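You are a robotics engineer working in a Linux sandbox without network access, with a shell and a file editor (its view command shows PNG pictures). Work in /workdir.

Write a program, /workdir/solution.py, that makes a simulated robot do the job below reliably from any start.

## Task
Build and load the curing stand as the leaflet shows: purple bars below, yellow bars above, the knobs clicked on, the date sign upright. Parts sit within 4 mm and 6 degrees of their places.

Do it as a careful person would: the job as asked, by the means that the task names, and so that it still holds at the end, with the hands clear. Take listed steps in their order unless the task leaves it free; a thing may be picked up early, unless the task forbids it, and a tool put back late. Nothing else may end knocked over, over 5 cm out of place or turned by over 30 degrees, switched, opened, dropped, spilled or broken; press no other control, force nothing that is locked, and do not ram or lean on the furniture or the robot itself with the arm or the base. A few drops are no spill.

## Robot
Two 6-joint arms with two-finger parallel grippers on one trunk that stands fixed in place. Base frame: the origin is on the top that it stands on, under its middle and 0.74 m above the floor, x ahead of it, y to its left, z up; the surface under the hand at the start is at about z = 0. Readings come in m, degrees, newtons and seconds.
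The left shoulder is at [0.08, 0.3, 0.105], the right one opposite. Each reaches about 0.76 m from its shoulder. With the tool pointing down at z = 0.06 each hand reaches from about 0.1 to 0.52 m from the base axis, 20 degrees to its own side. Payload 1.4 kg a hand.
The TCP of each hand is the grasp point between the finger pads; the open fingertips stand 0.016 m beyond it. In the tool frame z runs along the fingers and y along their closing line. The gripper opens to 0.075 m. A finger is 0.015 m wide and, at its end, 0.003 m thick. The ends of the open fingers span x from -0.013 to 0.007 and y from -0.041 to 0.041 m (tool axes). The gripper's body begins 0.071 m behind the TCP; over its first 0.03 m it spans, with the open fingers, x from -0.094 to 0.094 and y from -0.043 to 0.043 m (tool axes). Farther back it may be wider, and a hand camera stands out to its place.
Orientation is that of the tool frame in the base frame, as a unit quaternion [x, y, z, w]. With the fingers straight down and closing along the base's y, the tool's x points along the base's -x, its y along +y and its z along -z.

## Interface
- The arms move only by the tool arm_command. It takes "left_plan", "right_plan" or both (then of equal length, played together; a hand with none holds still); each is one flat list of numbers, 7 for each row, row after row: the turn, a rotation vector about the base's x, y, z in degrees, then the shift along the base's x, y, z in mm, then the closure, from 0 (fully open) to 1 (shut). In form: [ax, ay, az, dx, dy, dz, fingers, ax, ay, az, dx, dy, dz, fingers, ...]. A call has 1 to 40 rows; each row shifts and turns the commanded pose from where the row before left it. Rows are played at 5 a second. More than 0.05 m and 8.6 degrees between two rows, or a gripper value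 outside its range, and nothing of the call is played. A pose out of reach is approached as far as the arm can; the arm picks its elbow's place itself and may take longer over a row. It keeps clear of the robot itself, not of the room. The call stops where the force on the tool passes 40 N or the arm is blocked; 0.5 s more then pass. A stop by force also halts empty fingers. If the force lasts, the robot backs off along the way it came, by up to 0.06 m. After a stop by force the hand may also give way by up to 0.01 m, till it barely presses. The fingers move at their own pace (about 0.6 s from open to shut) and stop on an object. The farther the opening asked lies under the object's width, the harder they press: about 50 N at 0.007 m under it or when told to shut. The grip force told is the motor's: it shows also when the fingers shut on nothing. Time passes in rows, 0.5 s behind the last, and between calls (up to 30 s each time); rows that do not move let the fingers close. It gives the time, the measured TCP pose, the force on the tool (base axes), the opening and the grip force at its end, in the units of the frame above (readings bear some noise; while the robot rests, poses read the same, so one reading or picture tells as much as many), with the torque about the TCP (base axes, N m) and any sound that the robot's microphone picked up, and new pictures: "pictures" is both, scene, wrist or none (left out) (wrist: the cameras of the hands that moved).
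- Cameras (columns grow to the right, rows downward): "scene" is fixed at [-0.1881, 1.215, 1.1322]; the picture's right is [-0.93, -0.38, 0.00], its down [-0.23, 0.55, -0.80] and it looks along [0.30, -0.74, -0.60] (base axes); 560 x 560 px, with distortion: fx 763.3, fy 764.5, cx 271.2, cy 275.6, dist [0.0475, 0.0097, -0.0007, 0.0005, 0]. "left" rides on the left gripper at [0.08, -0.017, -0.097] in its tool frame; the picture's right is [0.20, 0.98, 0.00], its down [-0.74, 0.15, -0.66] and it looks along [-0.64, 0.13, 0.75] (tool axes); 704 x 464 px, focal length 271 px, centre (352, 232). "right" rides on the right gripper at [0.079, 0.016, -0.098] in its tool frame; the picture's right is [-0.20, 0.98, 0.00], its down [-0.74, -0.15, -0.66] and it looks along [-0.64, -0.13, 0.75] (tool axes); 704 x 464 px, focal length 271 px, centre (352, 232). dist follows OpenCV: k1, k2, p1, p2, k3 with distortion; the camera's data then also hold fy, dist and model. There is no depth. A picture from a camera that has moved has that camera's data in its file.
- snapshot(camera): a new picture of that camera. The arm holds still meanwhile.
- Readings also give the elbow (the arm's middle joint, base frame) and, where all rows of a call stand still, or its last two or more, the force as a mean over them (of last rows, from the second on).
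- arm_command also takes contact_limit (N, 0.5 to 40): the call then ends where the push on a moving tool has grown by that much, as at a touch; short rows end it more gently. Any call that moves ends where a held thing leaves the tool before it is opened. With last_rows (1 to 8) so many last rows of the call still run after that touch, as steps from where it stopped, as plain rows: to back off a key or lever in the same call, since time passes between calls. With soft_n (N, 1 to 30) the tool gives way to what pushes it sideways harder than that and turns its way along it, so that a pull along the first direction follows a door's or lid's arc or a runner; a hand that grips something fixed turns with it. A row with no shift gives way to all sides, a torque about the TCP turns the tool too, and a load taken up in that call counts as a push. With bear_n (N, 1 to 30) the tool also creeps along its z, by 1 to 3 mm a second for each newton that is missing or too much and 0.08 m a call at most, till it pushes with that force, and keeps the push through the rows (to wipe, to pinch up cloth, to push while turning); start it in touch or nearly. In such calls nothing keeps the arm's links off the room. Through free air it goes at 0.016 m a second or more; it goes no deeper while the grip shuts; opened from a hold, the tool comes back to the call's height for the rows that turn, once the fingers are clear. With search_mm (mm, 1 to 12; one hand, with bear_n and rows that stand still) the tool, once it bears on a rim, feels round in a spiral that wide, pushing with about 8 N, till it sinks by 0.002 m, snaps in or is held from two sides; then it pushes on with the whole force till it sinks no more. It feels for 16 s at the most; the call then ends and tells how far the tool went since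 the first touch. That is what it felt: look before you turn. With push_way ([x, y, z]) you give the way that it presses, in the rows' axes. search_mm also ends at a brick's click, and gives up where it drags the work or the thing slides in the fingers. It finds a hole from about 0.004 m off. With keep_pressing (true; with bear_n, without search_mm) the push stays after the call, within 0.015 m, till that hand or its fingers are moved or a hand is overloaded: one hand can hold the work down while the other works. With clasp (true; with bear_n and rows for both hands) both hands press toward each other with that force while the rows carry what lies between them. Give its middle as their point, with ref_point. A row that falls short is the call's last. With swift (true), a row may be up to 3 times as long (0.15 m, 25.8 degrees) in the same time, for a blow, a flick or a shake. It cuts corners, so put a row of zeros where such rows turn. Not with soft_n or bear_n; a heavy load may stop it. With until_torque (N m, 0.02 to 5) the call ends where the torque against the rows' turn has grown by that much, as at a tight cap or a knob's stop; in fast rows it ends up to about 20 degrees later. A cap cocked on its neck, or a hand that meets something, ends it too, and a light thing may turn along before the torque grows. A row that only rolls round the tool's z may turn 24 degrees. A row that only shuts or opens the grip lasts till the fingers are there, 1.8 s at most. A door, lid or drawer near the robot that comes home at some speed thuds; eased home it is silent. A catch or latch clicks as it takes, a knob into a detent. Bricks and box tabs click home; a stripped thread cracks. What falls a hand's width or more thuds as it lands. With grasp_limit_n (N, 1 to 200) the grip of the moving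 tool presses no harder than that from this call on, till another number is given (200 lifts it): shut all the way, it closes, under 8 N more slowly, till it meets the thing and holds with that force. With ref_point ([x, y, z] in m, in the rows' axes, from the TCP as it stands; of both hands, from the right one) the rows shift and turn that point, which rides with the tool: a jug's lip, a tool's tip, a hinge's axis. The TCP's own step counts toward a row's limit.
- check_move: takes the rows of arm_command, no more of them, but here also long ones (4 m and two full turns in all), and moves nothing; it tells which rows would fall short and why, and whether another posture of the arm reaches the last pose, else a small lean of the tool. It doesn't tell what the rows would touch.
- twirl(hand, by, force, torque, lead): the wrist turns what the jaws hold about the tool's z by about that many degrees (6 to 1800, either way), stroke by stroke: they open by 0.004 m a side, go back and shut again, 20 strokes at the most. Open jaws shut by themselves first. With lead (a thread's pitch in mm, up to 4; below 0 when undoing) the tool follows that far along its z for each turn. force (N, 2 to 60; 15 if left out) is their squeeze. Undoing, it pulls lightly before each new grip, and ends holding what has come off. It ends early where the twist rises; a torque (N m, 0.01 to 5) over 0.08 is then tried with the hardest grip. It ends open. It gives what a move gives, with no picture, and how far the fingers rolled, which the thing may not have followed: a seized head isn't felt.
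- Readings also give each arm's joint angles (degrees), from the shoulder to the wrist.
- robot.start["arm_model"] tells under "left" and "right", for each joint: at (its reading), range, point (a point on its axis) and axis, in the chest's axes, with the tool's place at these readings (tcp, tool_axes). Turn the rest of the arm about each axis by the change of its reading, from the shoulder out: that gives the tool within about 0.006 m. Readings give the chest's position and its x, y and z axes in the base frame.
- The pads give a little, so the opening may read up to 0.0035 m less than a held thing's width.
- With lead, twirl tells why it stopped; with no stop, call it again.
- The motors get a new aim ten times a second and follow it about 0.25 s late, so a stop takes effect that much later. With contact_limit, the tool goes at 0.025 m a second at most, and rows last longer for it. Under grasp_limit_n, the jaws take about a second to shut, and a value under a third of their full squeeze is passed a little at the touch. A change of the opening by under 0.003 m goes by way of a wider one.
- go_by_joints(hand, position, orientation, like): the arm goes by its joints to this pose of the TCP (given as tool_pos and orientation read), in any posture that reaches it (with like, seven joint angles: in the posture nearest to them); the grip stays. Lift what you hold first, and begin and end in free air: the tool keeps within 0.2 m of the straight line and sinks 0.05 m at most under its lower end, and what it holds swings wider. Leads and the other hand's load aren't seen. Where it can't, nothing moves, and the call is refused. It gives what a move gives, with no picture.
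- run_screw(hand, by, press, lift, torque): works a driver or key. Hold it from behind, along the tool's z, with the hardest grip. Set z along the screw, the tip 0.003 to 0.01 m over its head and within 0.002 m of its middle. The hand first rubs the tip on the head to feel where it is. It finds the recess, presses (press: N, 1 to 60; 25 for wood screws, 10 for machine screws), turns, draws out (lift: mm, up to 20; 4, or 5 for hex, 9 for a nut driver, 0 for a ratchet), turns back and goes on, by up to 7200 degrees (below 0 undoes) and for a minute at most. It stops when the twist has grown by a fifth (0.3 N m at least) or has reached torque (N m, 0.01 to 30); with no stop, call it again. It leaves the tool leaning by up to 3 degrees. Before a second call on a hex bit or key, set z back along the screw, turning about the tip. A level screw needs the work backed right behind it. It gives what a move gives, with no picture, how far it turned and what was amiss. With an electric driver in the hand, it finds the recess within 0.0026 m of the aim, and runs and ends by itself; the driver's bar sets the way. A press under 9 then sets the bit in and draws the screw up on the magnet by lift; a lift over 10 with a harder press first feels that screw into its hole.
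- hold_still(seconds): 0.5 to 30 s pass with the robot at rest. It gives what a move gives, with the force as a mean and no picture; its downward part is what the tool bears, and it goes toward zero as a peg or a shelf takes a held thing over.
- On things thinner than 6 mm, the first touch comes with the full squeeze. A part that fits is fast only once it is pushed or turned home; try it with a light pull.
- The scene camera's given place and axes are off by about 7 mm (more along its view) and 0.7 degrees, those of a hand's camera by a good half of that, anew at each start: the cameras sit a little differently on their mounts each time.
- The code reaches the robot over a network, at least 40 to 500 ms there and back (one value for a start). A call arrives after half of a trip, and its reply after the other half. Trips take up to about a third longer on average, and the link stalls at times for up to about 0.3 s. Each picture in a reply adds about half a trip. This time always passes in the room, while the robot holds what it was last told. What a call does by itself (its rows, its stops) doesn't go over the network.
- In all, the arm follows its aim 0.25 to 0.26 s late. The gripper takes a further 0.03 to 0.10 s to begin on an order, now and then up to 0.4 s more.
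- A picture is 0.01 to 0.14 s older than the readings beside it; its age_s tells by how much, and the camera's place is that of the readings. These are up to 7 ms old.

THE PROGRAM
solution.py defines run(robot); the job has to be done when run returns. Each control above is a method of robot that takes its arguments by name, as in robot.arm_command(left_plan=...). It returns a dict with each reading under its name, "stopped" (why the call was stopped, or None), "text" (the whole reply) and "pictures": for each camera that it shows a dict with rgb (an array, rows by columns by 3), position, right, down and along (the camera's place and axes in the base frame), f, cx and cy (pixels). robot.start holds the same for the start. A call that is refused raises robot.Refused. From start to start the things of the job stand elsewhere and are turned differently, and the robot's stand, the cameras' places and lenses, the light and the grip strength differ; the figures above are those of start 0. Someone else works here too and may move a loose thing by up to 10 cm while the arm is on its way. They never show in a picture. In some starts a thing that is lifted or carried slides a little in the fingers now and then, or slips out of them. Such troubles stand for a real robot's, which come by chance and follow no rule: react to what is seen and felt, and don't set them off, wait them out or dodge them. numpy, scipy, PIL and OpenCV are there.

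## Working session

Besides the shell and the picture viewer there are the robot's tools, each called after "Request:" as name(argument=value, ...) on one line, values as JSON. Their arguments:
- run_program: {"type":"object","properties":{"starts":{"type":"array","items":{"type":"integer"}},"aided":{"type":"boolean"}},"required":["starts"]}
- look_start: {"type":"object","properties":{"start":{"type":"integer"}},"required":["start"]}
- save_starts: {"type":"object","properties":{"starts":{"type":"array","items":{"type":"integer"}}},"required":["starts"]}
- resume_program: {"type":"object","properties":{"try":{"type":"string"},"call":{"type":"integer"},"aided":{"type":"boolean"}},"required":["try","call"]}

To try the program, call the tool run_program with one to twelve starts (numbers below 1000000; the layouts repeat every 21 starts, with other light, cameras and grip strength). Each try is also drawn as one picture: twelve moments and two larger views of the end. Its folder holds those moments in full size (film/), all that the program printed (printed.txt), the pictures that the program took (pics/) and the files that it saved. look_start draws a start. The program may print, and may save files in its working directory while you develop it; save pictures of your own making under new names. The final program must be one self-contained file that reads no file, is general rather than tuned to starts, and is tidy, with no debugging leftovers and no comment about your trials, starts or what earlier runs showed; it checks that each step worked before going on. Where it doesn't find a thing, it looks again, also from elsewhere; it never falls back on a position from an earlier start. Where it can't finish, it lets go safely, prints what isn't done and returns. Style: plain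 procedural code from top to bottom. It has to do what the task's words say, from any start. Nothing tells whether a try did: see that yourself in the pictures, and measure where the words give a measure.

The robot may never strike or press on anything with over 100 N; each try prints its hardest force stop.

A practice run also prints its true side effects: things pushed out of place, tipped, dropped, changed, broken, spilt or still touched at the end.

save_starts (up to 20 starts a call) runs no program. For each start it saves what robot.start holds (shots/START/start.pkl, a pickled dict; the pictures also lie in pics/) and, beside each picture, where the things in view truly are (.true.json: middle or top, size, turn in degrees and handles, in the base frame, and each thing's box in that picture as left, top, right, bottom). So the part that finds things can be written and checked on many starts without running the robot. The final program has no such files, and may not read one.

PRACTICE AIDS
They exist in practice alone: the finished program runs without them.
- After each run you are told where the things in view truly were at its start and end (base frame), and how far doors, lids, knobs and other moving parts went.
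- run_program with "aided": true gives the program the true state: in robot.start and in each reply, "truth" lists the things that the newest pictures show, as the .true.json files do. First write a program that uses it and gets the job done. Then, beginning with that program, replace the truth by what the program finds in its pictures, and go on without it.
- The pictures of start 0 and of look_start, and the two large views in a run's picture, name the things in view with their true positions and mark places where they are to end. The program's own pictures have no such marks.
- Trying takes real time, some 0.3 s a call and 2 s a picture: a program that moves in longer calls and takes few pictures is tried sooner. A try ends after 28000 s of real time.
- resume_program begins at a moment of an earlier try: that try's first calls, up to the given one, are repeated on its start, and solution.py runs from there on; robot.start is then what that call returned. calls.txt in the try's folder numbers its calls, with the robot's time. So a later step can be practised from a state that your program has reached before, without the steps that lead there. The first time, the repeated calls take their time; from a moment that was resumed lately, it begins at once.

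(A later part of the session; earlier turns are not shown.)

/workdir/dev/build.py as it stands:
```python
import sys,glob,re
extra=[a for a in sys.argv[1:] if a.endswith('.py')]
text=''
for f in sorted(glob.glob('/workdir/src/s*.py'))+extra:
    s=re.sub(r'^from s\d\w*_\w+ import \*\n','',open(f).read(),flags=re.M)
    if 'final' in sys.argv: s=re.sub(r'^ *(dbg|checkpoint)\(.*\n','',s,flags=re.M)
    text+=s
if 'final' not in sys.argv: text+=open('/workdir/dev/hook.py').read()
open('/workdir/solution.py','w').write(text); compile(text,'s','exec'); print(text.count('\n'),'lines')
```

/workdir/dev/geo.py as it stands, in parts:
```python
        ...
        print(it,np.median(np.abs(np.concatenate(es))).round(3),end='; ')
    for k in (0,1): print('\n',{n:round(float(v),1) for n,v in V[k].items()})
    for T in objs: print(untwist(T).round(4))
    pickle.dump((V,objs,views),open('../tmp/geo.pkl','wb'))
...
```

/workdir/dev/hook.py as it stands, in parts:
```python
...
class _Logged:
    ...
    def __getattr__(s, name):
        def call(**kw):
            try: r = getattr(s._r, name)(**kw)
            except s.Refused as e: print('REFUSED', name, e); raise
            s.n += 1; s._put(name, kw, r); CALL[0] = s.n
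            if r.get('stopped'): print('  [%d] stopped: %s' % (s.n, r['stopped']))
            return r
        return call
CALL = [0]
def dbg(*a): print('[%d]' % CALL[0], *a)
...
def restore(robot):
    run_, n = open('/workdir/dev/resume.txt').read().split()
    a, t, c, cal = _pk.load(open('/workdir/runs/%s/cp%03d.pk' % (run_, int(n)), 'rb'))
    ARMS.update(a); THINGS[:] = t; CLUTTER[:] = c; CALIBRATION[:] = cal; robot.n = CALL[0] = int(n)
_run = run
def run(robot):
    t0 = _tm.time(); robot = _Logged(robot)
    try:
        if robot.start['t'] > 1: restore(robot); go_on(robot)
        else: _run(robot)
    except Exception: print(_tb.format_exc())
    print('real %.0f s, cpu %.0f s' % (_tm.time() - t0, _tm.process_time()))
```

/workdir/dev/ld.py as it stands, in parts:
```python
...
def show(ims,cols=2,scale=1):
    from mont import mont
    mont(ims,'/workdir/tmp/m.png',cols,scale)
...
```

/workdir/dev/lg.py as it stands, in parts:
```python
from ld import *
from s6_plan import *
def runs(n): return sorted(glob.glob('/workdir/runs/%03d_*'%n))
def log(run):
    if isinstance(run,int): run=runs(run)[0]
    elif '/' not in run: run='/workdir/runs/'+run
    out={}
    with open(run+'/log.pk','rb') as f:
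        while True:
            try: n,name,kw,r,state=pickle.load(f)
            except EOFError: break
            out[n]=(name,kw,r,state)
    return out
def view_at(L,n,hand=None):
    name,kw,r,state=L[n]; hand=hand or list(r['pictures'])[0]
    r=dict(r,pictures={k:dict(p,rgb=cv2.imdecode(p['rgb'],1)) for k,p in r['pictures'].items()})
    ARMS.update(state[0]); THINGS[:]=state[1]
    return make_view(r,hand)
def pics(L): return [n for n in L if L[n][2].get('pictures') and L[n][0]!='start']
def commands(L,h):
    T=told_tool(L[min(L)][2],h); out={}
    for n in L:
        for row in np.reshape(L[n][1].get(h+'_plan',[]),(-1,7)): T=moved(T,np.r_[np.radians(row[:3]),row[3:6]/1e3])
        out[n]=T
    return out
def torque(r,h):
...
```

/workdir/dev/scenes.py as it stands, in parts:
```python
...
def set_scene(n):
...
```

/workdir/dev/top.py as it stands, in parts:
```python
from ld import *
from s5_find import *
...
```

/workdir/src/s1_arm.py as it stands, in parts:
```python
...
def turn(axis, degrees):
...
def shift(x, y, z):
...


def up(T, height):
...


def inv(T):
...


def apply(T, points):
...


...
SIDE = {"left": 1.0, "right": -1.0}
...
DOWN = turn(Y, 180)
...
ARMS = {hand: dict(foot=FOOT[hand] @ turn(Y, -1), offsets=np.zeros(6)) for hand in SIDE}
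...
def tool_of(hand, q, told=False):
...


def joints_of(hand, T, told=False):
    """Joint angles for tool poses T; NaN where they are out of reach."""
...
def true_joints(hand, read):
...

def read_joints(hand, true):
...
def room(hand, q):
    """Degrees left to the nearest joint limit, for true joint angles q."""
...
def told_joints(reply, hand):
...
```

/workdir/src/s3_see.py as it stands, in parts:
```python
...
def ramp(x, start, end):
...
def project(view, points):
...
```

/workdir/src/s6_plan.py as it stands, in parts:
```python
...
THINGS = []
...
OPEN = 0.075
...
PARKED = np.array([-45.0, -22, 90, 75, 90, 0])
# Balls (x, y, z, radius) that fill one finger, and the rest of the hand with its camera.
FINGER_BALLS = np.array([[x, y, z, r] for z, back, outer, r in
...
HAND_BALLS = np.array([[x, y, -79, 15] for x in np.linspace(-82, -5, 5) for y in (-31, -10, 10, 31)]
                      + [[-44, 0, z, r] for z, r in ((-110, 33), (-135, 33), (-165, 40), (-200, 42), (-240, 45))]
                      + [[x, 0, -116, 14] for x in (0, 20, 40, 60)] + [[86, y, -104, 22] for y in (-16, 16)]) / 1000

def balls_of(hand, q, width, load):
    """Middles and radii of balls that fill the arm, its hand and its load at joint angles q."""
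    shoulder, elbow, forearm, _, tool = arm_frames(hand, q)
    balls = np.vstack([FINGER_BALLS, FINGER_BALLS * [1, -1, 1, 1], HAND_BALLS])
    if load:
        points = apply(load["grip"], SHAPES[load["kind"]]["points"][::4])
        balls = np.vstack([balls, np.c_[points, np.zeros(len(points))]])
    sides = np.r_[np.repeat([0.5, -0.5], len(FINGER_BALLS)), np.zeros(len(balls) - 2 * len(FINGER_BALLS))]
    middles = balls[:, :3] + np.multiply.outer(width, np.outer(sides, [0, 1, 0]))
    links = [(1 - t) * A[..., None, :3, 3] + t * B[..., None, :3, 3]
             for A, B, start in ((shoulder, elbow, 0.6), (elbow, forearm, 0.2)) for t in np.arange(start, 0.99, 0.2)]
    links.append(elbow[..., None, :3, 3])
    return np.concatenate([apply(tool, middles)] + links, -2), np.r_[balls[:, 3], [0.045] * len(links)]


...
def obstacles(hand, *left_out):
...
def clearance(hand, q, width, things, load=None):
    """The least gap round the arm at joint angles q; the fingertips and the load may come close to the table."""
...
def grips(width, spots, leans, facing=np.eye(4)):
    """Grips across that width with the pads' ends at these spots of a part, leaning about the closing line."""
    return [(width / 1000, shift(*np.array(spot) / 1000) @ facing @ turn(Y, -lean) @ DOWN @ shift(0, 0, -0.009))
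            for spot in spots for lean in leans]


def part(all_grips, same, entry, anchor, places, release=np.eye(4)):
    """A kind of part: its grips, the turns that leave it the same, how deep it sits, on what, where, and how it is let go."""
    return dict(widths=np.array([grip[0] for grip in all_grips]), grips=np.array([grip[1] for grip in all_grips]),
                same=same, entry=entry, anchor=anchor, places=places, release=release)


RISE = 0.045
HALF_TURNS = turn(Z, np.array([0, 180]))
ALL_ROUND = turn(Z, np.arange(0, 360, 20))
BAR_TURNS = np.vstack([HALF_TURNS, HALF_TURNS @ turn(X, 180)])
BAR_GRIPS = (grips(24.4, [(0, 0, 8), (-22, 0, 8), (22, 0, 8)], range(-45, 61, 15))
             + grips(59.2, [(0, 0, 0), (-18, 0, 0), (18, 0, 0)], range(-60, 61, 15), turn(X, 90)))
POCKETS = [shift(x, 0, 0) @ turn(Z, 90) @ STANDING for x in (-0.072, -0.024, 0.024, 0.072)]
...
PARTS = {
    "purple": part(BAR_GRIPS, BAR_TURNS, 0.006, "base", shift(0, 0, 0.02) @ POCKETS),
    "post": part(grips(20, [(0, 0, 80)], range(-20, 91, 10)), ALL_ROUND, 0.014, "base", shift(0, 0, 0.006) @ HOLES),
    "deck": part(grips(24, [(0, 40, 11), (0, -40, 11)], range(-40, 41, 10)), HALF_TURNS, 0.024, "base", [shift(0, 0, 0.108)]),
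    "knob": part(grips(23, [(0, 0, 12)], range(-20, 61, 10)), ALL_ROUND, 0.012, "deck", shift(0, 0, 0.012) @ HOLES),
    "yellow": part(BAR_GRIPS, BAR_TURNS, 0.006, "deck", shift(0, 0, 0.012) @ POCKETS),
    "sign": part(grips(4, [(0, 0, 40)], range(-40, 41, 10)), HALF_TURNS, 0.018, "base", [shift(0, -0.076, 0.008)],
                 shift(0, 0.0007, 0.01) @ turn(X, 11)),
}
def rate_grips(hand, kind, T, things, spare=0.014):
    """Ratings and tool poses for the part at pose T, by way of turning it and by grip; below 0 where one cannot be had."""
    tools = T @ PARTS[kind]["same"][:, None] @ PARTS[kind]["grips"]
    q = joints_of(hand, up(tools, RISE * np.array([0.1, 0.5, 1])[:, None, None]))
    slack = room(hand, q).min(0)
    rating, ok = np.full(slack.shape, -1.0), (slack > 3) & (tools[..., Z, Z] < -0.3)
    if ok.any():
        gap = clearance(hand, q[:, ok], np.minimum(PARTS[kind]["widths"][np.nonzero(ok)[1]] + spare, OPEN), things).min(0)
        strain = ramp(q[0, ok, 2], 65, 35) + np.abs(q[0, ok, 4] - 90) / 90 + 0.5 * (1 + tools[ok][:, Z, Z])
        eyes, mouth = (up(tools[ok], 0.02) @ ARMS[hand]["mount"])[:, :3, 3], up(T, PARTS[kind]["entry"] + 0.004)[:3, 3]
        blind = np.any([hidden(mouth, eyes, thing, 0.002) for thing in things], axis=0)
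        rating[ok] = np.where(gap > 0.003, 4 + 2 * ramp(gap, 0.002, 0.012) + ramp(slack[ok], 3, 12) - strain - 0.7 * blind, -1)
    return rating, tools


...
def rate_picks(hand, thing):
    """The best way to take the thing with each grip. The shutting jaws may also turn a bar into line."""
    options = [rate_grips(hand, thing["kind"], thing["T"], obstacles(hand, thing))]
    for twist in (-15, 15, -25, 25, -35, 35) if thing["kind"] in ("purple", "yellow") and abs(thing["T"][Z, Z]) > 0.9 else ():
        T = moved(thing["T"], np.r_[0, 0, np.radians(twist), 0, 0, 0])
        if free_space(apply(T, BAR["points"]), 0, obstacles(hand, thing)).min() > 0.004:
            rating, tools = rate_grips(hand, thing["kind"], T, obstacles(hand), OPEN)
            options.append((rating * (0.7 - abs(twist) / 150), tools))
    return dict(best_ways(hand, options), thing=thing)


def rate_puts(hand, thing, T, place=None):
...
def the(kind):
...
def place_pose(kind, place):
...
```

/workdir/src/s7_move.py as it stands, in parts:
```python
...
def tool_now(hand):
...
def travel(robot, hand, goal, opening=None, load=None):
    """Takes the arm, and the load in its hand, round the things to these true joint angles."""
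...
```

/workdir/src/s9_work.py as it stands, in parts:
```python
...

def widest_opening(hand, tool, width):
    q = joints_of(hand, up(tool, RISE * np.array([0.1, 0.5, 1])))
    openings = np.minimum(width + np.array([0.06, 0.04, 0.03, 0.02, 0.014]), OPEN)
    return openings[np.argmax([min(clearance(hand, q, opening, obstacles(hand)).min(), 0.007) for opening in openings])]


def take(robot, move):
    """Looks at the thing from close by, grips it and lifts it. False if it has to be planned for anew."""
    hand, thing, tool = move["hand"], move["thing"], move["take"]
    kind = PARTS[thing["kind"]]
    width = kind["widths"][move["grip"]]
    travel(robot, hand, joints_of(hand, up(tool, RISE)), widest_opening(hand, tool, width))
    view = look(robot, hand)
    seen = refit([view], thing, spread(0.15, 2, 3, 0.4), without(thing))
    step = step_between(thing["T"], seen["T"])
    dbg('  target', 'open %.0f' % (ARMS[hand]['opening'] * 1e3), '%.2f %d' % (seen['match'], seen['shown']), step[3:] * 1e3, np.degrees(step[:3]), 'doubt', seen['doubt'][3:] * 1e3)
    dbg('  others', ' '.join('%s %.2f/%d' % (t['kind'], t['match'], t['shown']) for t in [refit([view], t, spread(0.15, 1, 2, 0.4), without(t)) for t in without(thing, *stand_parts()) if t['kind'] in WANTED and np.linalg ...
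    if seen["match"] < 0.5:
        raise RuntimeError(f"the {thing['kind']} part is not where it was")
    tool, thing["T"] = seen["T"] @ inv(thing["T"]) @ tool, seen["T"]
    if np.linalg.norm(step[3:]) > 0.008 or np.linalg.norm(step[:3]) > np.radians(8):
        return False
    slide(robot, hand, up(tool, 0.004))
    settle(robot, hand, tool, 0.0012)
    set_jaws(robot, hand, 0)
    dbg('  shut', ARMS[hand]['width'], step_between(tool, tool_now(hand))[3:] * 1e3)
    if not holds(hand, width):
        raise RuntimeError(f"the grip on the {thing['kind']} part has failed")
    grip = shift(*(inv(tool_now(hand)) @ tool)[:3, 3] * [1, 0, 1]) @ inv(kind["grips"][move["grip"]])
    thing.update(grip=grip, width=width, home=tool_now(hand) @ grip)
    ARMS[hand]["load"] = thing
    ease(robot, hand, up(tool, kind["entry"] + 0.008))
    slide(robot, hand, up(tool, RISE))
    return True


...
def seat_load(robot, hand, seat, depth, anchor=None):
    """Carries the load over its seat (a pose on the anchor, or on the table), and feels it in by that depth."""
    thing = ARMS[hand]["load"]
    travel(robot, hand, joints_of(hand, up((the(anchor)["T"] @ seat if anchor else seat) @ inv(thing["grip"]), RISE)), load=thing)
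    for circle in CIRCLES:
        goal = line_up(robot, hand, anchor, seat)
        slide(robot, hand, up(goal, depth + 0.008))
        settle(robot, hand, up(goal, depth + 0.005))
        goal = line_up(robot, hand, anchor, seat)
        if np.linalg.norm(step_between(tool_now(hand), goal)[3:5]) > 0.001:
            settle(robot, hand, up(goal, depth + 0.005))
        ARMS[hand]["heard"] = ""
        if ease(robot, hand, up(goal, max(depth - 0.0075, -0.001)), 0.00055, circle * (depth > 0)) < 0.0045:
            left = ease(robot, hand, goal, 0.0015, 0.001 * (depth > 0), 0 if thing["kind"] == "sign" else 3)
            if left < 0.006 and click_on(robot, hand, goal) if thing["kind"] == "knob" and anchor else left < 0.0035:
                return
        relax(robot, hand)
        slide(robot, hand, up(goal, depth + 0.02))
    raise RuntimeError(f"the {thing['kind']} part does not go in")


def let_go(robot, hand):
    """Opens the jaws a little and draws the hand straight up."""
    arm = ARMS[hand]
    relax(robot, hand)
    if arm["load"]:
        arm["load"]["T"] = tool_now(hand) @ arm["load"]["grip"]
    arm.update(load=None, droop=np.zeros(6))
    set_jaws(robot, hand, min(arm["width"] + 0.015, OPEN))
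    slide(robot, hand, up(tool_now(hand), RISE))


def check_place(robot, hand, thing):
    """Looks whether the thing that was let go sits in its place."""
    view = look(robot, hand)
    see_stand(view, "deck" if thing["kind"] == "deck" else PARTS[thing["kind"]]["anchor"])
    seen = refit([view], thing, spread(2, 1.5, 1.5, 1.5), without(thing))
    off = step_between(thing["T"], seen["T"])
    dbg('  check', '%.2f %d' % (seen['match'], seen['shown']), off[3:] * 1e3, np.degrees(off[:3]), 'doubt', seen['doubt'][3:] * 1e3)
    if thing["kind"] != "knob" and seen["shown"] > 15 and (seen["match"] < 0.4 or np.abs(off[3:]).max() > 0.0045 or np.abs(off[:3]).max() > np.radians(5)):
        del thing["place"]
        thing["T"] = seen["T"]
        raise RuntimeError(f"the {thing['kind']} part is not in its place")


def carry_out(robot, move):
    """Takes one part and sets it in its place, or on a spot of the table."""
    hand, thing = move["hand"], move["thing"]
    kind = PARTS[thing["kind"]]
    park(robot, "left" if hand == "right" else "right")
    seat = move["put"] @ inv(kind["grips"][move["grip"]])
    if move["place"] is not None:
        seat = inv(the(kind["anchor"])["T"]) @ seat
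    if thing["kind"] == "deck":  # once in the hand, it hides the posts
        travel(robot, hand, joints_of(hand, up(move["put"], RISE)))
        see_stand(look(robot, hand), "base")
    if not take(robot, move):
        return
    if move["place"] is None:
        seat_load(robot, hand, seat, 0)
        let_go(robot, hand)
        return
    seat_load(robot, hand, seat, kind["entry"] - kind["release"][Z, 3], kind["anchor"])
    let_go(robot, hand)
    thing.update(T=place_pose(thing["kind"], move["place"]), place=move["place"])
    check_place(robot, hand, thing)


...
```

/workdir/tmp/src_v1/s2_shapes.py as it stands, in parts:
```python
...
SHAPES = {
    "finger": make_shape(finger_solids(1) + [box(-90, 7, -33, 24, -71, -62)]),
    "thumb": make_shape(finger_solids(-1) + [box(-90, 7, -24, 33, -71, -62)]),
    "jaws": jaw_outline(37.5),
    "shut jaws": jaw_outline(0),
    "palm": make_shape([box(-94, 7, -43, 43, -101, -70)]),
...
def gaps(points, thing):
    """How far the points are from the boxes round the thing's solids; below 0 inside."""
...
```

```bash
cd /workdir/dev; cat > u6.py <<'E'
from scenes import *
MOUNT=shift(0.08,0,-0.097)
def build(upto):
    for kind in PARTS:
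        if kind==upto: break
        L=[t for t in THINGS if t['kind']==kind]
        for p in range(len(PARTS[kind]['places'])):
            if L: L.pop().update(T=place_pose(kind,p),place=p)
            else: THINGS.append(dict(kind=kind,T=place_pose(kind,p),place=p))
def why(kind,T,thing,top=2):
    for h in SIDE:
        tools=(T@PARTS[kind]['same'][:,None]@PARTS[kind]['grips']).reshape(-1,4,4)
        q=joints_of(h,up(tools,RISE*np.array([.1,.5,1])[:,None])); s=room(h,q); k=np.argsort(-s.min(0))[:top]
        for i in k:
            if s[:,i].max()>-50: print('   ',h,i%len(PARTS[kind]['grips']),'slack',s[:,i],'read',read_joints(h,q[0,i]).round(),read_joints(h,q[2,i]).round(),'gap',clearance(h,np.nan_to_num(q[:,i]),min(OPEN,PARTS[kind]['widths'][i%len(PARTS[kind]['grips'])]+.014),obstacles(h,thing))*1e3)
if __name__=='__main__':
  for n,kind in (('007_start32','deck'),(19,'deck'),('007_start32','sign'),(9,'sign'),(13,'sign'),('007_start21','sign')):
    set_scene(n); build(kind); t=the(kind)
    for h in SIDE: ARMS[h].setdefault('mount',MOUNT)
    print(n,kind,'pick',t['T'][:2,3],[rate_picks(h,t)['ratings'].max().round(1) for h in SIDE],'put',[rate_puts(h,t,place_pose(kind,0)@PARTS[kind]['release'])['ratings'].max().round(1) for h in SIDE], place_pose(kind,0)[:2,3])
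    why(kind,place_pose(kind,0)@PARTS[kind]['release'],t)
  for n,xy in ((9,(.62,-.39)),('007_start32',(.58,.14)),('007_start26',(.27,-.54))):
    set_scene(n); build('yellow'); t=min([t for t in THINGS if t['kind']=='yellow'],key=lambda t:np.linalg.norm(t['T'][:2,3]-xy))
    print(n,'yellow',t['T'][:2,3],np.degrees(np.arctan2(t['T'][1,0],t['T'][0,0]))); why('yellow',t['T'],t,3)
E
python u6.py
```

```text
007_start32 deck pick [0.4  0.31] [np.float64(7.0), np.float64(-1.0)] put [np.float64(-1.0), np.float64(-1.0)] [0.23 0.33]
    left 14 slack [9.57 5.54 0.52] read [-10. -12. 113.  78.  99.  72.] [-10. -11. 103.  87.  99.  72.] gap [36.52 40.   40.  ]
    left 15 slack [9.45 5.43 0.44] read [ -2. -13. 115.  79. 109.  80.] [ -2. -12. 104.  88. 109.  80.] gap [36.1 40.  40. ]
19 deck pick [0.45 0.32] [np.float64(7.0), np.float64(-1.0)] put [np.float64(-1.0), np.float64(-1.0)] [0.31 0.28]
    left 12 slack [11.41  7.31  2.13] read [-10.   6.  99.  77.  80.  81.] [-10.   7.  89.  86.  80.  81.] gap [38.23 40.   40.  ]
    left 11 slack [11.1   7.04  1.9 ] read [-15.   9. 100.  77.  71.  75.] [-15.   9.  90.  86.  71.  75.] gap [31.11 40.   40.  ]
    right 0 slack [-33.87 -33.85 -33.81] read [ 56.  53.  44.  47.  67. 152.] [ 55.  59.  24.  62.  67. 152.] gap [-7.56  9.55 31.07]
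    right 10 slack [-38.92 -38.89 -38.85] read [ 64.  48.  46.  57.  76. 157.] [ 64.  54.  25.  72.  76. 157.] gap [12.1  28.88 40.  ]
007_start32 sign pick [0.28 0.71] [np.float64(6.8), np.float64(-1.0)] put [np.float64(4.4), np.float64(-1.0)] [0.16 0.34]
    left 5 slack [15.7  12.33  8.28] read [-42. -51. 146.  72.  88.  41.] [-42. -49. 137.  80.  88.  41.] gap [-11.82  -5.32   6.58]
    left 6 slack [14.09 11.2   7.66] read [-23. -59. 148.  74. 102.  59.] [-22. -55. 138.  80. 102.  59.] gap [-12.9   -8.59   6.02]
9 sign pick [0.48 0.02] [np.float64(6.7), np.float64(5.8)] put [np.float64(-1.0), np.float64(6.5)] [ 0.25 -0.21]
    left 8 slack [52.82 49.75 45.36] read [ 71.  33.  81.  24.  86. -20.] [ 70.  32.  73.  32.  86. -20.] gap [ 0.49 -3.63 -0.71]
    left 7 slack [33.86 29.63 23.2 ] read [ 72.  42.  62.  43.  90. -19.] [ 72.  43.  51.  53.  90. -19.] gap [0.69 3.19 8.21]
    right 6 slack [35.83 31.55 26.45] read [ 23. -28. 138.  52.  75. -68.] [ 23. -28. 129.  62.  75. -68.] gap [ 7.38  9.51 12.21]
    right 7 slack [34.74 31.21 26.09] read [ 13. -30. 140.  52.  62. -78.] [ 13. -30. 131.  62.  62. -78.] gap [0.69 3.19 8.21]
13 sign pick [0.4  0.18] [np.float64(7.0), np.float64(-1.0)] put [np.float64(-1.0), np.float64(5.1)] [ 0.37 -0.03]
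    left 8 slack [38.94 35.08 30.04] read [ 35.  33.  79.  49.  52. -44.] [ 35.  32.  70.  58.  52. -44.] gap [ 0.49 -3.63 -0.71]
    left 7 slack [24.88 20.7  15.05] read [ 38.  40.  65.  63.  60. -45.] [ 38.  41.  54.  73.  60. -45.] gap [0.69 3.19 8.21]
    right 8 slack [35.79 31.93 26.97] read [ 28.  27.  88.  52.  50. -53.] [ 28.  26.  80.  61.  50. -53.] gap [ 0.49 -3.63 -0.71]
    right 7 slack [25.58 21.63 16.46] read [ 31.  31.  78.  62.  58. -54.] [ 31.  31.  69.  72.  58. -54.] gap [0.69 3.19 8.21]
007_start21 sign pick [0.49 0.24] [np.float64(6.8), np.float64(-1.0)] put [np.float64(-1.0), np.float64(6.5)] [ 0.23 -0.13]
    left 8 slack [21.17 17.14 11.7 ] read [ 78.  40.  66.  67. 128.  61.] [ 78.  41.  56.  76. 128.  61.] gap [ 0.49 -3.63 -0.71]
    left 0 slack [9.58 9.54 9.49] read [  86.   37.   85.   58.  129. -108.] [  85.   35.   79.   66.  129. -109.] gap [-10.69 -10.7  -12.37]
    right 7 slack [35.2  39.   33.92] read [ 49. -25. 140.  44. 108.  57.] [ 48. -26. 131.  54. 108.  57.] gap [0.69 3.19 8.21]
    right 8 slack [31.37 35.12 36.05] read [ 57. -28. 144.  42. 120.  64.] [ 57. -29. 135.  52. 120.  64.] gap [ 0.49 -3.63 -0.71]
9 yellow [ 0.62 -0.39] 85.0
    right 43 slack [24.18 26.22 27.82] read [ 10.  63.  91. -64. 150. -90.] [ 10.  56.  93. -59. 150. -90.] gap [-37.5  -31.93 -21.98]
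    right 25 slack [23.18 25.25 28.07] read [  8.  62.  92. -65. 148. -90.] [  8.  56.  94. -60. 148. -90.] gap [-40.6  -40.1  -20.94]
    right 34 slack [22.33 24.42 27.28] read [  6.  62.  94. -66. 146. -90.] [  6.  55.  95. -61. 146. -90.] gap [-38.13 -38.13 -20.97]
007_start32 yellow [0.58 0.14] 59.36168463551461
    left 33 slack [25.01 25.42 25.43] read [ 34.  61.  94. -63. 153. -91.] [ 34.  55.  96. -58. 153. -91.] gap [-37.49 -10.5    9.09]
    left 24 slack [23.28 23.29 23.31] read [ 36.  62.  93. -63. 155. -91.] [ 36.  55.  95. -58. 155. -91.] gap [-37.49 -10.5    8.66]
    left 44 slack [23.23 23.23 23.24] read [ -4.  62.  93. -63.  25.  88.] [ -4.  55.  95. -58.  25.  88.] gap [-46.02 -41.05 -39.7 ]
    right 15 slack [37.02 34.75 31.24] read [ 35.  52.  65.   5.  69. -12.] [ 35.  50.  59.  13.  69. -12.] gap [ 2.13 20.13 40.  ]
    right 31 slack [29.56 29.56 29.56] read [ 53.  73.  66. -49. 129. -88.] [ 53.  67.  69. -45. 129. -88.] gap [-37.48 -10.5   11.57]
    right 40 slack [29.56 29.56 29.56] read [ 53.  69.  75. -54. 128. -88.] [ 53.  63.  77. -49. 128. -88.] gap [-37.48 -11.89  10.61]
007_start26 yellow [ 0.27 -0.54] 0.6399265580078185
    right 22 slack [47.39 49.64 49.66] read [-59.   0. 128.  23.  52. -48.] [-58.  -3. 121.  33.  52. -48.] gap [-7.14 -3.    0.4 ]
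    right 6 slack [46.03 47.93 47.95] read [-63.  -1. 129.  27.  50. -53.] [-62.  -5. 122.  36.  50. -53.] gap [-7.14 -3.    0.4 ]
    right 14 slack [45.15 46.29 46.31] read [-67.  -3. 130.  30.  48. -58.] [-67.  -6. 123.  40.  48. -58.] gap [-5.79 -3.    0.4 ]
```

```bash
cd /workdir/dev; cat > u7.py <<'E'
from lg import *
ims=[]; best=[]
for run in (8,9,10,11):
    L=log(run)
    for n in pics(L):
        r=L[n][2]; h=list(r['pictures'])[0]; o='left' if h=='right' else 'right'
        st=L[n][3][0] if run>8 else log(9)[pics(log(9))[0]][3][0] if n==pics(L)[0] else st
        ARMS.update(st)
        C=tool_of(h,true_joints(h,told_joints(r,h)))@ARMS[h]['mount']; O=tool_of(o,true_joints(o,told_joints(r,o)))@ARMS[o]['mount']
        c=(inv(C)@O[:,3])[:3]
        if c[2]>0 and abs(c[0]/c[2])<1.25 and abs(c[1]/c[2])<.82: best.append((c[2],run,n,h,o))
best.sort(); print(best[:8])
for d,run,n,h,o in best[:6]:
    L=log(run); r=L[n][2]
    if run==8: L[n]=L[n][:3]+(log(9)[pics(log(9))[0]][3],)
    v=view_at(L,n); q=true_joints(o,told_joints(r,o)); O=tool_of(o,q)@ARMS[o]['mount']; uv=project(v,O[:3,3][None])[0]
    im=cv2.resize(np.clip(v['image'],0,255).astype(np.uint8)[:,:,::-1],None,fx=4,fy=4,interpolation=cv2.INTER_CUBIC)
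    P,R=balls_of(o,q,r[o+'_gripper_width'],None)
    for p,rad in zip(P,R):
        if rad>.01:
            z=(p-v['C'][:3,3])@v['C'][:3,2]
            if z>.05: cv2.circle(im,tuple((project(v,p[None])[0]*4+2).astype(int)),int(4*rad*v['f']/z),(0,200,0),1)
    cv2.circle(im,tuple((uv*4+2).astype(int)),3,(0,0,255),-1)
    im=cv2.copyMakeBorder(im,240,240,240,240,0); a=(uv*4).astype(int); ims.append(im[a[1]:a[1]+480,a[0]:a[0]+480])
show(ims,3); print({h:ARMS[h]['mount'][:3,3]*1e3 for h in SIDE})
E
python u7.py
```

```text
[(np.float64(0.2822420757186562), 11, 325, 'left', 'right'), (np.float64(0.42629925963080484), 11, 278, 'left', 'right'), (np.float64(0.42855196463402884), 11, 273, 'left', 'right'), (np.float64(0.42997849936284466), 11, 285, 'left', 'right'), (np.float64(0.46752259039200195), 11, 296, 'left', 'right'), (np.float64(0.5030377241205974), 11, 305, 'left', 'right'), (np.float64(0.5065218173235349), 11, 314, 'left', 'right')]
{'left': array([ 79.22, -13.51, -94.39]), 'right': array([ 72.28,  15.13, -93.63])}
```

View /workdir/tmp/m.png

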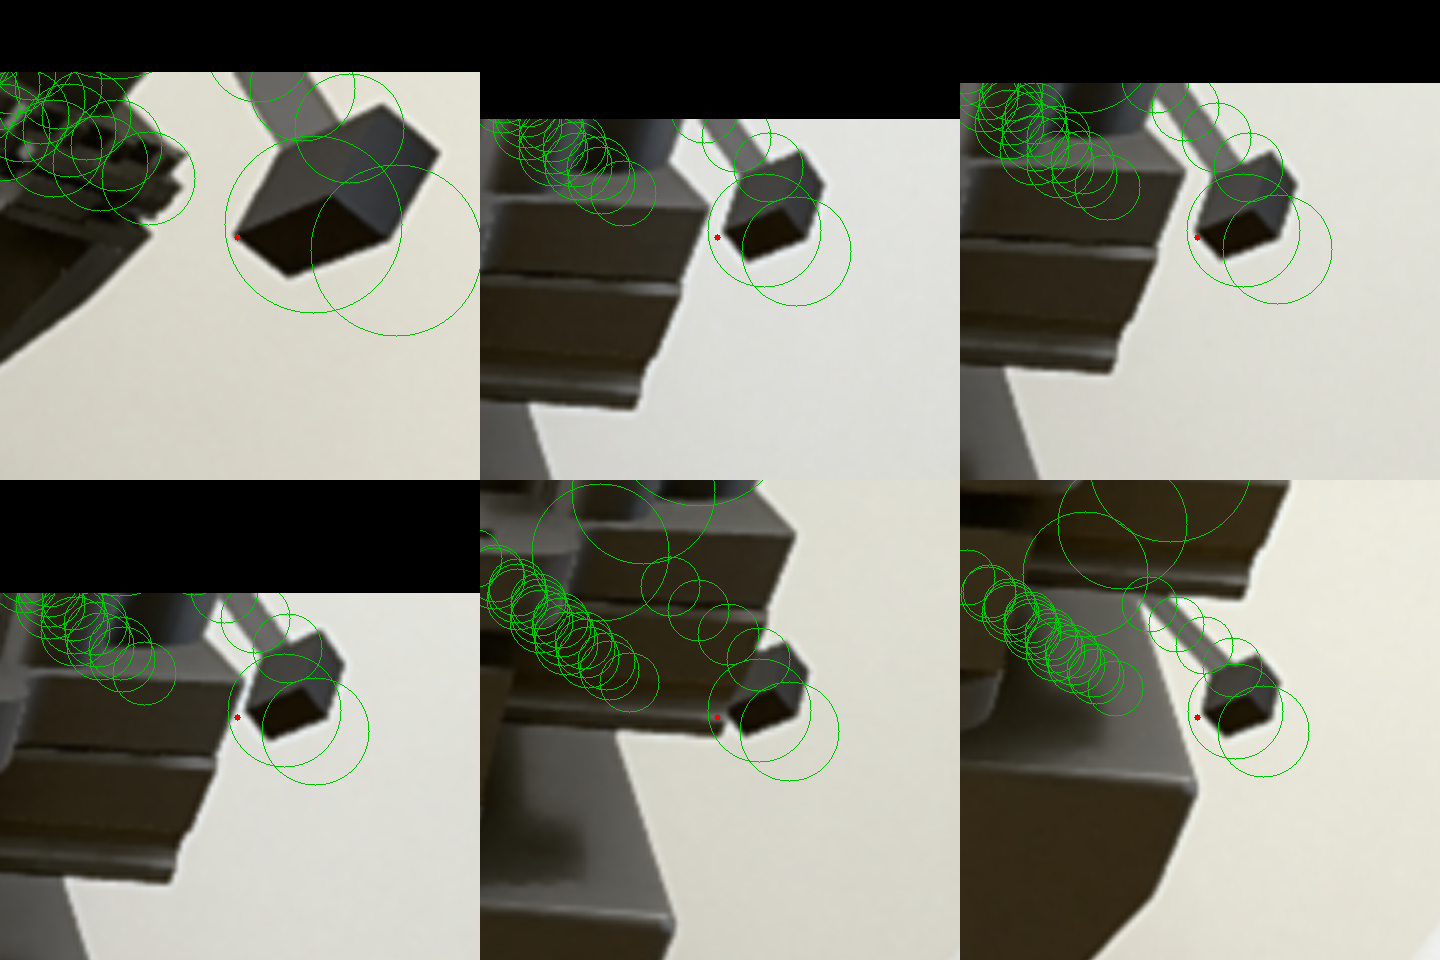

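```bash
cd /workdir; python - <<'E'
def sub(f,a,b,n=1):
    s=open(f).read(); assert s.count(a)>=1,(f,a); open(f,'w').write(s.replace(a,b) if n==0 else s.replace(a,b,n))
sub('src/s6_plan.py','+ [[x, 0, -116, 14] for x in (0, 20, 40, 60)] + [[86, y, -104, 22] for y in (-16, 16)]) / 1000','+ [[x, -x / 6, -116, 13] for x in (0, 20, 40, 60)] + [[90, -18, -112, 22]]) / 1000')
sub('src/s6_plan.py','FINGER_BALLS * [1, -1, 1, 1], HAND_BALLS]','FINGER_BALLS * [1, -1, 1, 1], HAND_BALLS * [1, SIDE[hand], 1, 1]]')
sub('src/s6_plan.py','and the rest of the hand with its camera.','and the rest of the left hand with its camera.')
E
cd dev; cat > u8.py <<'E'
from scenes import *
def selfgap(kind,G):
    P=apply(G,HAND_BALLS[:,:3]); a=(gaps(P,dict(kind=kind,T=np.eye(4)))-HAND_BALLS[:,3]).min()
    roof=np.array([[x,y,-62] for x in np.linspace(-90,7,15) for y in (-30,-15,0,15,30)])/1000
    return round(1e3*min(a,gaps(apply(G,roof),dict(kind=kind,T=np.eye(4))).min()))
for kind,w,spots,leans,facing in (('purple',24,[(0,0,8),(-22,0,8),(22,0,8),(0,0,16),(25,0,16),(-25,0,16)],range(-60,76,15),np.eye(4)),('purple',59,[(0,0,0),(-18,0,0),(18,0,0)],range(-60,61,15),turn(X,90)),
   ('deck',24,[(0,40,11),(48,40,11),(-48,40,11)],range(-40,46,5),np.eye(4)),('post',20,[(0,0,80)],range(-40,91,10),np.eye(4))):
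    print(kind,list(leans))
    for s in spots: print('  ',s,[selfgap(kind,g[1]) for g in grips(w,[s],leans,facing)])
for n in ('007_start32',19,'007_start25',17,2):
    if n==2: n='006_start2'
    set_scene(n)
    for s in ((0,40,11),(0,-40,11),(48,40,11),(-48,40,11),(48,-40,11),(-48,-40,11)):
        G=np.array([g[1] for g in grips(24,[s],range(-30,36,5))])
        q=joints_of('left',up(place_pose('deck',0)@HALF_TURNS[:,None]@G,.032)); print(n,s,room('left',q).max(0).round())
    if n==19: break
E
python u8.py
```

```text
purple [-60, -45, -30, -15, 0, 15, 30, 45, 60, 75]
   (0, 0, 8) [22, 25, 30, 39, 49, 45, 36, 26, 22, 23]
   (-22, 0, 8) [3, 10, 19, 33, 49, 45, 41, 40, 41, 44]
   (22, 0, 8) [41, 40, 41, 44, 49, 45, 36, 24, 8, 2]
   (0, 0, 16) [26, 30, 37, 47, 57, 53, 44, 34, 26, 25]
   (25, 0, 16) [48, 48, 50, 53, 57, 53, 44, 32, 16, 1]
   (-25, 0, 16) [5, 13, 25, 40, 57, 54, 50, 48, 48, 49]
purple [-60, -45, -30, -15, 0, 15, 30, 45, 60]
   (0, 0, 0) [27, 31, 38, 48, 59, 55, 46, 35, 27]
   (-18, 0, 0) [11, 18, 29, 43, 59, 55, 48, 44, 42]
   (18, 0, 0) [42, 44, 47, 52, 59, 55, 46, 33, 17]
deck [-40, -35, -30, -25, -20, -15, -10, -5, 0, 5, 10, 15, 20, 25, 30, 35, 40, 45]
   (0, 40, 11) [-4, 5, 11, 20, 29, 38, 47, 56, 64, 63, 62, 60, 57, 49, 37, 25, 13, 3]
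   (48, 40, 11) [14, 20, 26, 33, 40, 47, 54, 59, 64, 63, 62, 60, 55, 43, 31, 19, 6, -6]
   (-48, 40, 11) [-7, 3, 10, 20, 29, 38, 47, 56, 64, 63, 62, 60, 57, 54, 51, 47, 43, 38]
post [-40, -30, -20, -10, 0, 10, 20, 30, 40, 50, 60, 70, 80, 90]
   (0, 0, 80) [38, 31, 26, 25, 25, 25, 26, 29, 33, 38, 44, 51, 57, 61]
007_start32 (0, 40, 11) [ 2.  2.  3.  3.  3.  2.  1.  0. -1. -1. -2. -3. -5. -8.]
007_start32 (0, -40, 11) [-6. -4. -3. -1.  0.  1.  2.  3.  3.  4.  3.  3.  2.  0.]
007_start32 (48, 40, 11) [-2. -1. -0.  1.  1.  2.  2.  2.  3.  5.  5.  6.  6.  5.]
007_start32 (-48, 40, 11) [  8.   7.   7.   6.   5.   3.   2.  -0.  -2.  -5.  -8. -11. -13. -16.]
007_start32 (48, -40, 11) [-9. -8. -5. -3. -1.  1.  3.  4.  6.  7.  8.  9.  9.  9.]
007_start32 (-48, -40, 11) [-1. -1. -0.  1.  1.  2.  2.  1.  1.  0. -1. -3. -5. -7.]
19 (0, 40, 11) [2. 2. 3. 4. 4. 4. 4. 5. 5. 4. 4. 3. 2. 1.]
19 (0, -40, 11) [ 4.  4.  5.  5.  5.  5.  4.  4.  4.  4.  3.  2.  0. -2.]
19 (48, 40, 11) [-2. -1.  0.  2.  2.  3.  4.  5.  6.  7.  7.  8.  8.  7.]
19 (-48, 40, 11) [ 7.  7.  7.  6.  6.  5.  4.  4.  3.  2.  1. -1. -3. -6.]
19 (48, -40, 11) [-1.  0.  1.  2.  3.  4.  4.  6.  7.  7.  8.  8.  7.  6.]
19 (-48, -40, 11) [ 9.  9.  8.  8.  7.  6.  4.  3.  2.  0. -1. -3. -5. -8.]
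```

```bash
cd /workdir; python - <<'E'
def sub(f,a,b,n=1):
    s=open(f).read(); assert s.count(a)>=1,(f,a); open(f,'w').write(s.replace(a,b) if n==0 else s.replace(a,b,n))
f='src/s6_plan.py'
sub(f,'''    return [(width / 1000, shift(*np.array(spot) / 1000) @ facing @ turn(Y, -lean) @ DOWN @ shift(0, 0, -0.009))
''','''    return [(width / 1000, abs(spot[X]) / 50, shift(*np.array(spot) / 1000) @ facing @ turn(Y, -lean) @ DOWN @ shift(0, 0, -0.009))
''')
sub(f,'places, release=np.eye(4)):','places, rise=0.045, release=np.eye(4)):')
sub(f,'''    return dict(widths=np.array([grip[0] for grip in all_grips]), grips=np.array([grip[1] for grip in all_grips]),
                same=same, entry=entry, anchor=anchor, places=places, release=release)''','''    widths, costs, poses = map(np.array, zip(*all_grips))
    return dict(widths=widths, costs=costs, grips=poses, same=same, entry=entry, anchor=anchor, places=places, rise=rise, release=release)''')
sub(f,'RISE = 0.045\n','')
sub(f,'''range(-45, 61, 15))
''','''range(-45, 46, 15)) + grips(24.4, [(0, 0, 16), (-22, 0, 16), (22, 0, 16)], (52, 60))
''')
sub(f,'''grips(24, [(0, 40, 11), (0, -40, 11)], range(-40, 41, 10)), HALF_TURNS, 0.024, "base", [shift(0, 0, 0.108)]),''','''grips(24, [(x, y, 11) for x in (0, -48, 48) for y in (-40, 40)], range(-30, 31, 10)), HALF_TURNS, 0.024, "base",
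                 [shift(0, 0, 0.108)], rise=0.036),''')
sub(f,'grips(4, [(0, 0, 40)], range(-40, 41, 10))','grips(4, [(0, 0, 39), (-14, 0, 39), (14, 0, 39)], range(-50, 51, 10))')
sub(f,'                 shift(0, 0.0007, 0.01) @ turn(X, 11)),','                 rise=0.03, release=shift(0, 0.0005, 0.0105) @ turn(X, 13)),')
sub(f,'up(tools, RISE * np.array([0.1, 0.5, 1])[:, None, None])','up(tools, PARTS[kind]["rise"] * np.array([0.1, 0.5, 1])[:, None, None])')
sub(f,'(slack > 3) &','(slack > 2) &')
sub(f,'- strain - 0.7 * blind, -1)','- strain - 0.7 * blind, -1)')
sub(f,'''        strain = ramp(q[0, ok, 2], 65, 35) + np.abs(q[0, ok, 4] - 90) / 90 + 0.5 * (1 + tools[ok][:, Z, Z])
''','''        strain = ramp(q[0, ok, 2], 65, 35) + np.abs(q[0, ok, 4] - 90) / 90 + 0.5 * (1 + tools[ok][:, Z, Z]) + PARTS[kind]["costs"][grip]
''')
sub(f,'''        gap = clearance(hand, q[:, ok], np.minimum(PARTS[kind]["widths"][np.nonzero(ok)[1]] + spare, OPEN), things).min(0)
''','''        grip = np.nonzero(ok)[1]
        gap = clearance(hand, q[:, ok], np.minimum(PARTS[kind]["widths"][grip] + spare, OPEN), things).min(0)
''')
sub(f,'(-15, 15, -25, 25, -35, 35)','(-15, 15, -25, 25, -35, 35, -45, 45)')
f='src/s9_work.py'
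sub(f,'''def widest_opening(hand, tool, width):
    q = joints_of(hand, up(tool, RISE * np.array([0.1, 0.5, 1])))''','''def widest_opening(hand, tool, width):
    q = joints_of(hand, up(tool, np.array([0.004, 0.016, 0.03])))''')
sub(f,'up(tool, RISE)','up(tool, kind["rise"])',0)
sub(f,'''    travel(robot, hand, joints_of(hand, up((the(anchor)["T"] @ seat if anchor else seat) @ inv(thing["grip"]), RISE)), load=thing)''','''    rise = PARTS[thing["kind"]]["rise"]
    travel(robot, hand, joints_of(hand, up((the(anchor)["T"] @ seat if anchor else seat) @ inv(thing["grip"]), rise)), load=thing)''')
sub(f,'up(goal, depth + 0.02)','up(goal, min(depth + 0.02, rise))')
sub(f,'def let_go(robot, hand):','def let_go(robot, hand, rise):')
sub(f,'up(tool_now(hand), RISE)','up(tool_now(hand), rise)')
sub(f,'up(move["put"], RISE)','up(move["put"], kind["rise"])')
sub(f,'''        let_go(robot, hand)
        return''','''        let_go(robot, hand, kind["rise"])
        return''')
sub(f,'''    let_go(robot, hand)
    thing.update''','''    let_go(robot, hand, kind["rise"])
    thing.update''')
sub(f,'            let_go(robot, hand)\n','            let_go(robot, hand, 0.035)\n')
E
cd dev; sed -i 's/RISE\*/PARTS[kind]["rise"]*/' u6.py; export OMP_NUM_THREADS=1 OPENBLAS_NUM_THREADS=1; (timeout 550 python t_j.py 0 > ../tmp/a0.txt 2>&1 &  timeout 550 python t_j.py 1 > ../tmp/a1.txt 2>&1; wait); cat ../tmp/a0.txt ../tmp/a1.txt
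```

```text
006_start2 [0.32 0.18] 2s deck l5:13.3; sign l5:13.9
007_start22 [ 0.32 -0.12] 3s deck r8:13.5; knob l7:10.8; sign l6:13.8
007_start25 [0.32 0.2 ] 3s deck l1:13.0; sign l5:13.1
007_start29 [0.31 0.18] 2s deck l2:13.5; yellow l4:9.4; sign l6:13.9
6 [ 0.31 -0.13] 2s deck r12:13.6; yellow r6:9.9; sign l6:13.8
9 [ 0.33 -0.21] 2s deck r10:13.1; yellow r21:6.7; sign l8:13.3
12 [ 0.3  -0.23] 2s deck r10:13.1; sign l8:13.2
14 [ 0.32 -0.  ] 2s deck r6:13.0; sign l5:13.9
16 [0.32 0.09] 2s deck l13:13.3; sign l5:13.9
18 [0.28 0.12] 4s purple l15:10.2; deck l5:13.6; yellow relay[ 0.61 -0.11]32; sign l5:13.9
007_start21 [ 0.25 -0.06] 2s purple r21:8.8; deck r8:13.3; sign l9:11.4
007_start24 [0.18 0.03] 4s deck l4:13.8; yellow l5:10.1 relay[ 0.59 -0.13]29; sign l8:13.3
007_start26 [ 0.31 -0.12] 10s deck r8:13.5; yellow X[ 0.27 -0.54]; sign l6:13.7
007_start32 [0.23 0.33] 4s deck l4:12.8; yellow l21:7.3 relay[ 0.19 -0.08]32; sign X[0.28 0.71]
7 [ 0.33 -0.08] 2s deck r6:13.3; sign l6:13.8
10 [0.29 0.18] 3s deck l2:13.2; sign l5:13.9
13 [ 0.3  -0.03] 2s deck r12:13.6; sign l19:11.8
15 [ 0.29 -0.21] 2s deck r9:13.1; yellow r5:9.8; sign l8:13.2
17 [0.31 0.18] 3s deck l5:13.5; sign l5:13.9
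19 [0.31 0.28] 2s purple l9:10.6; deck l3:13.1; yellow l18:10.4; sign l6:13.7
```

```bash
cd /workdir; python - <<'E'
def sub(f,a,b,n=1):
    s=open(f).read(); assert s.count(a)>=1,(f,a); open(f,'w').write(s.replace(a,b) if n==0 else s.replace(a,b,n))
f='dev/hook.py'
sub(f,"            if r.get('stopped'):","            if r.get('truth'): TRUTH[:] = r['truth']\n            if r.get('heard') and r['heard'] != 'snap': print('  [%d] heard: %s' % (s.n, r['heard']))\n            if r.get('stopped'):")
sub(f,"CALL = [0]","""CALL = [0]; TRUTH = []
def truth(thing):
    if not TRUTH: return ''
    c = apply(thing['T'], np.vstack(SHAPES[thing['kind']]['solids'])); c = (c.min(0) + c.max(0)) / 2
    t = min(TRUTH, key=lambda t: np.linalg.norm(t['centre'] - c))
    return 'TRUE %s %s yaw %s tilt %s' % (t['name'].split()[-1], np.array(t['centre']) * 1e3, t['yaw'], t['tilt'])""")
sub(f,"    ARMS.update(a);","    for h in a: a[h].setdefault('aim', joints_of(h, a[h]['command'], True)); a[h].setdefault('load', None)\n    ARMS.update(a);")
sub(f,"    print('real %.0f s","    print('\\n' * 2400 + 'real %.0f s")
sub('src/s9_work.py',"np.degrees(off[:3]), 'doubt', seen['doubt'][3:] * 1e3)","np.degrees(off[:3]), 'doubt', seen['doubt'][3:] * 1e3, truth(thing))")
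E
sed -i "s/print('\\\\n' \* 2400 + 'real/print(' ' * 2400 + 'real/" dev/hook.py; tail -2 dev/hook.py; echo "011_start37 314" > dev/resume.txt; cd dev; python build.py
```

```text
    except Exception: print(_tb.format_exc())
    print(' ' * 2400 + 'real %.0f s, cpu %.0f s' % (_tm.time() - t0, _tm.process_time()))
1425 lines
```

Request:
resume_program(try="011_start37", call=314, aided=true)

```text
start 37: the program ran to its end; ended at 2642 s after 419 calls; force stops 0; side effects: none; picture: runs/012_start37/film.png
truly, at the start (base frame, m): curing stand base middle [0.307, 0.086, 0.013], turned -91.0 degrees; slatted deck middle [0.456, 0.069, 0.009], turned -87.0 degrees; corner post middle [0.393, -0.132, 0.069], turned -97.0 degrees; corner post middle [0.387, -0.182, 0.069], turned -97.0 degrees; corner post middle [0.382, -0.231, 0.069], turned -97.0 degrees; corner post middle [0.376, -0.281, 0.069], turned -97.0 degrees; new lavender soap bar middle [0.139, 0.157, 0.03], turned -62.0 degrees; new lavender soap bar middle [0.267, 0.282, 0.03], turned -5.0 degrees; new lavender soap bar middle [0.459, 0.475, 0.03], turned -105.0 degrees; new lavender soap bar middle [0.147, 0.449, 0.03], turned 28.0 degrees; new calendula soap bar middle [0.272, -0.153, 0.03], turned -11.0 degrees; new calendula soap bar middle [0.12, -0.026, 0.03], turned -31.0 degrees; new calendula soap bar middle [0.552, -0.239, 0.03], turned 4.0 degrees; new calendula soap bar middle [0.166, -0.251, 0.03], turned 118.0 degrees; date sign middle [0.341, 0.378, 0.031], turned -54.0 degrees; post knob middle [0.463, 0.258, 0.011], turned 118.0 degrees
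truly, at the end (base frame, m): curing stand base middle [0.307, 0.086, 0.013], turned -91.0 degrees; slatted deck middle [0.322, 0.086, 0.117], turned -91.0 degrees; corner post middle [0.364, 0.208, 0.069], turned -31.0 degrees; corner post middle [0.282, 0.209, 0.069], turned -34.0 degrees; new lavender soap bar middle [0.322, 0.11, 0.05], turned -1.0 degrees; new lavender soap bar middle [0.324, 0.158, 0.05], turned 0.0 degrees; new lavender soap bar middle [0.321, 0.063, 0.05], turned -1.0 degrees; new calendula soap bar middle [0.323, 0.158, 0.15], turned -1.0 degrees; new calendula soap bar middle [0.321, 0.063, 0.15], turned 179.0 degrees; new calendula soap bar middle [0.32, 0.014, 0.15], turned -1.0 degrees; new calendula soap bar middle [0.324, 0.11, 0.15], turned 179.0 degrees; date sign middle [0.213, 0.09, 0.002], turned -93.0 degrees; post knob middle [0.361, -0.036, 0.133], turned 66.0 degrees; post knob middle [0.364, 0.208, 0.132], turned 107.0 degrees; post knob middle [0.282, 0.209, 0.132], turned 137.0 degrees; post knob middle [0.279, -0.035, 0.132], turned -21.0 degrees
  0.  1.] 0.31 366
Trouble: no loose sign part is in sight
Not done: ['sign']
                                                                                                                                                                                                                                                                                                                                                                                                                                                                                                                                                                                                                                                                                                                                                                                                                                                                                                                                                                                                                                                                                                                                                                                                                                                         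                                                                                                                                                                                                                                                                                                                                                                                                                                                                                                                                                                                                                                                                                                                                                                                                                                                                                                                                                                                                                                                                                                                                                                                                                                       real 1819 s, cpu 53 s
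```

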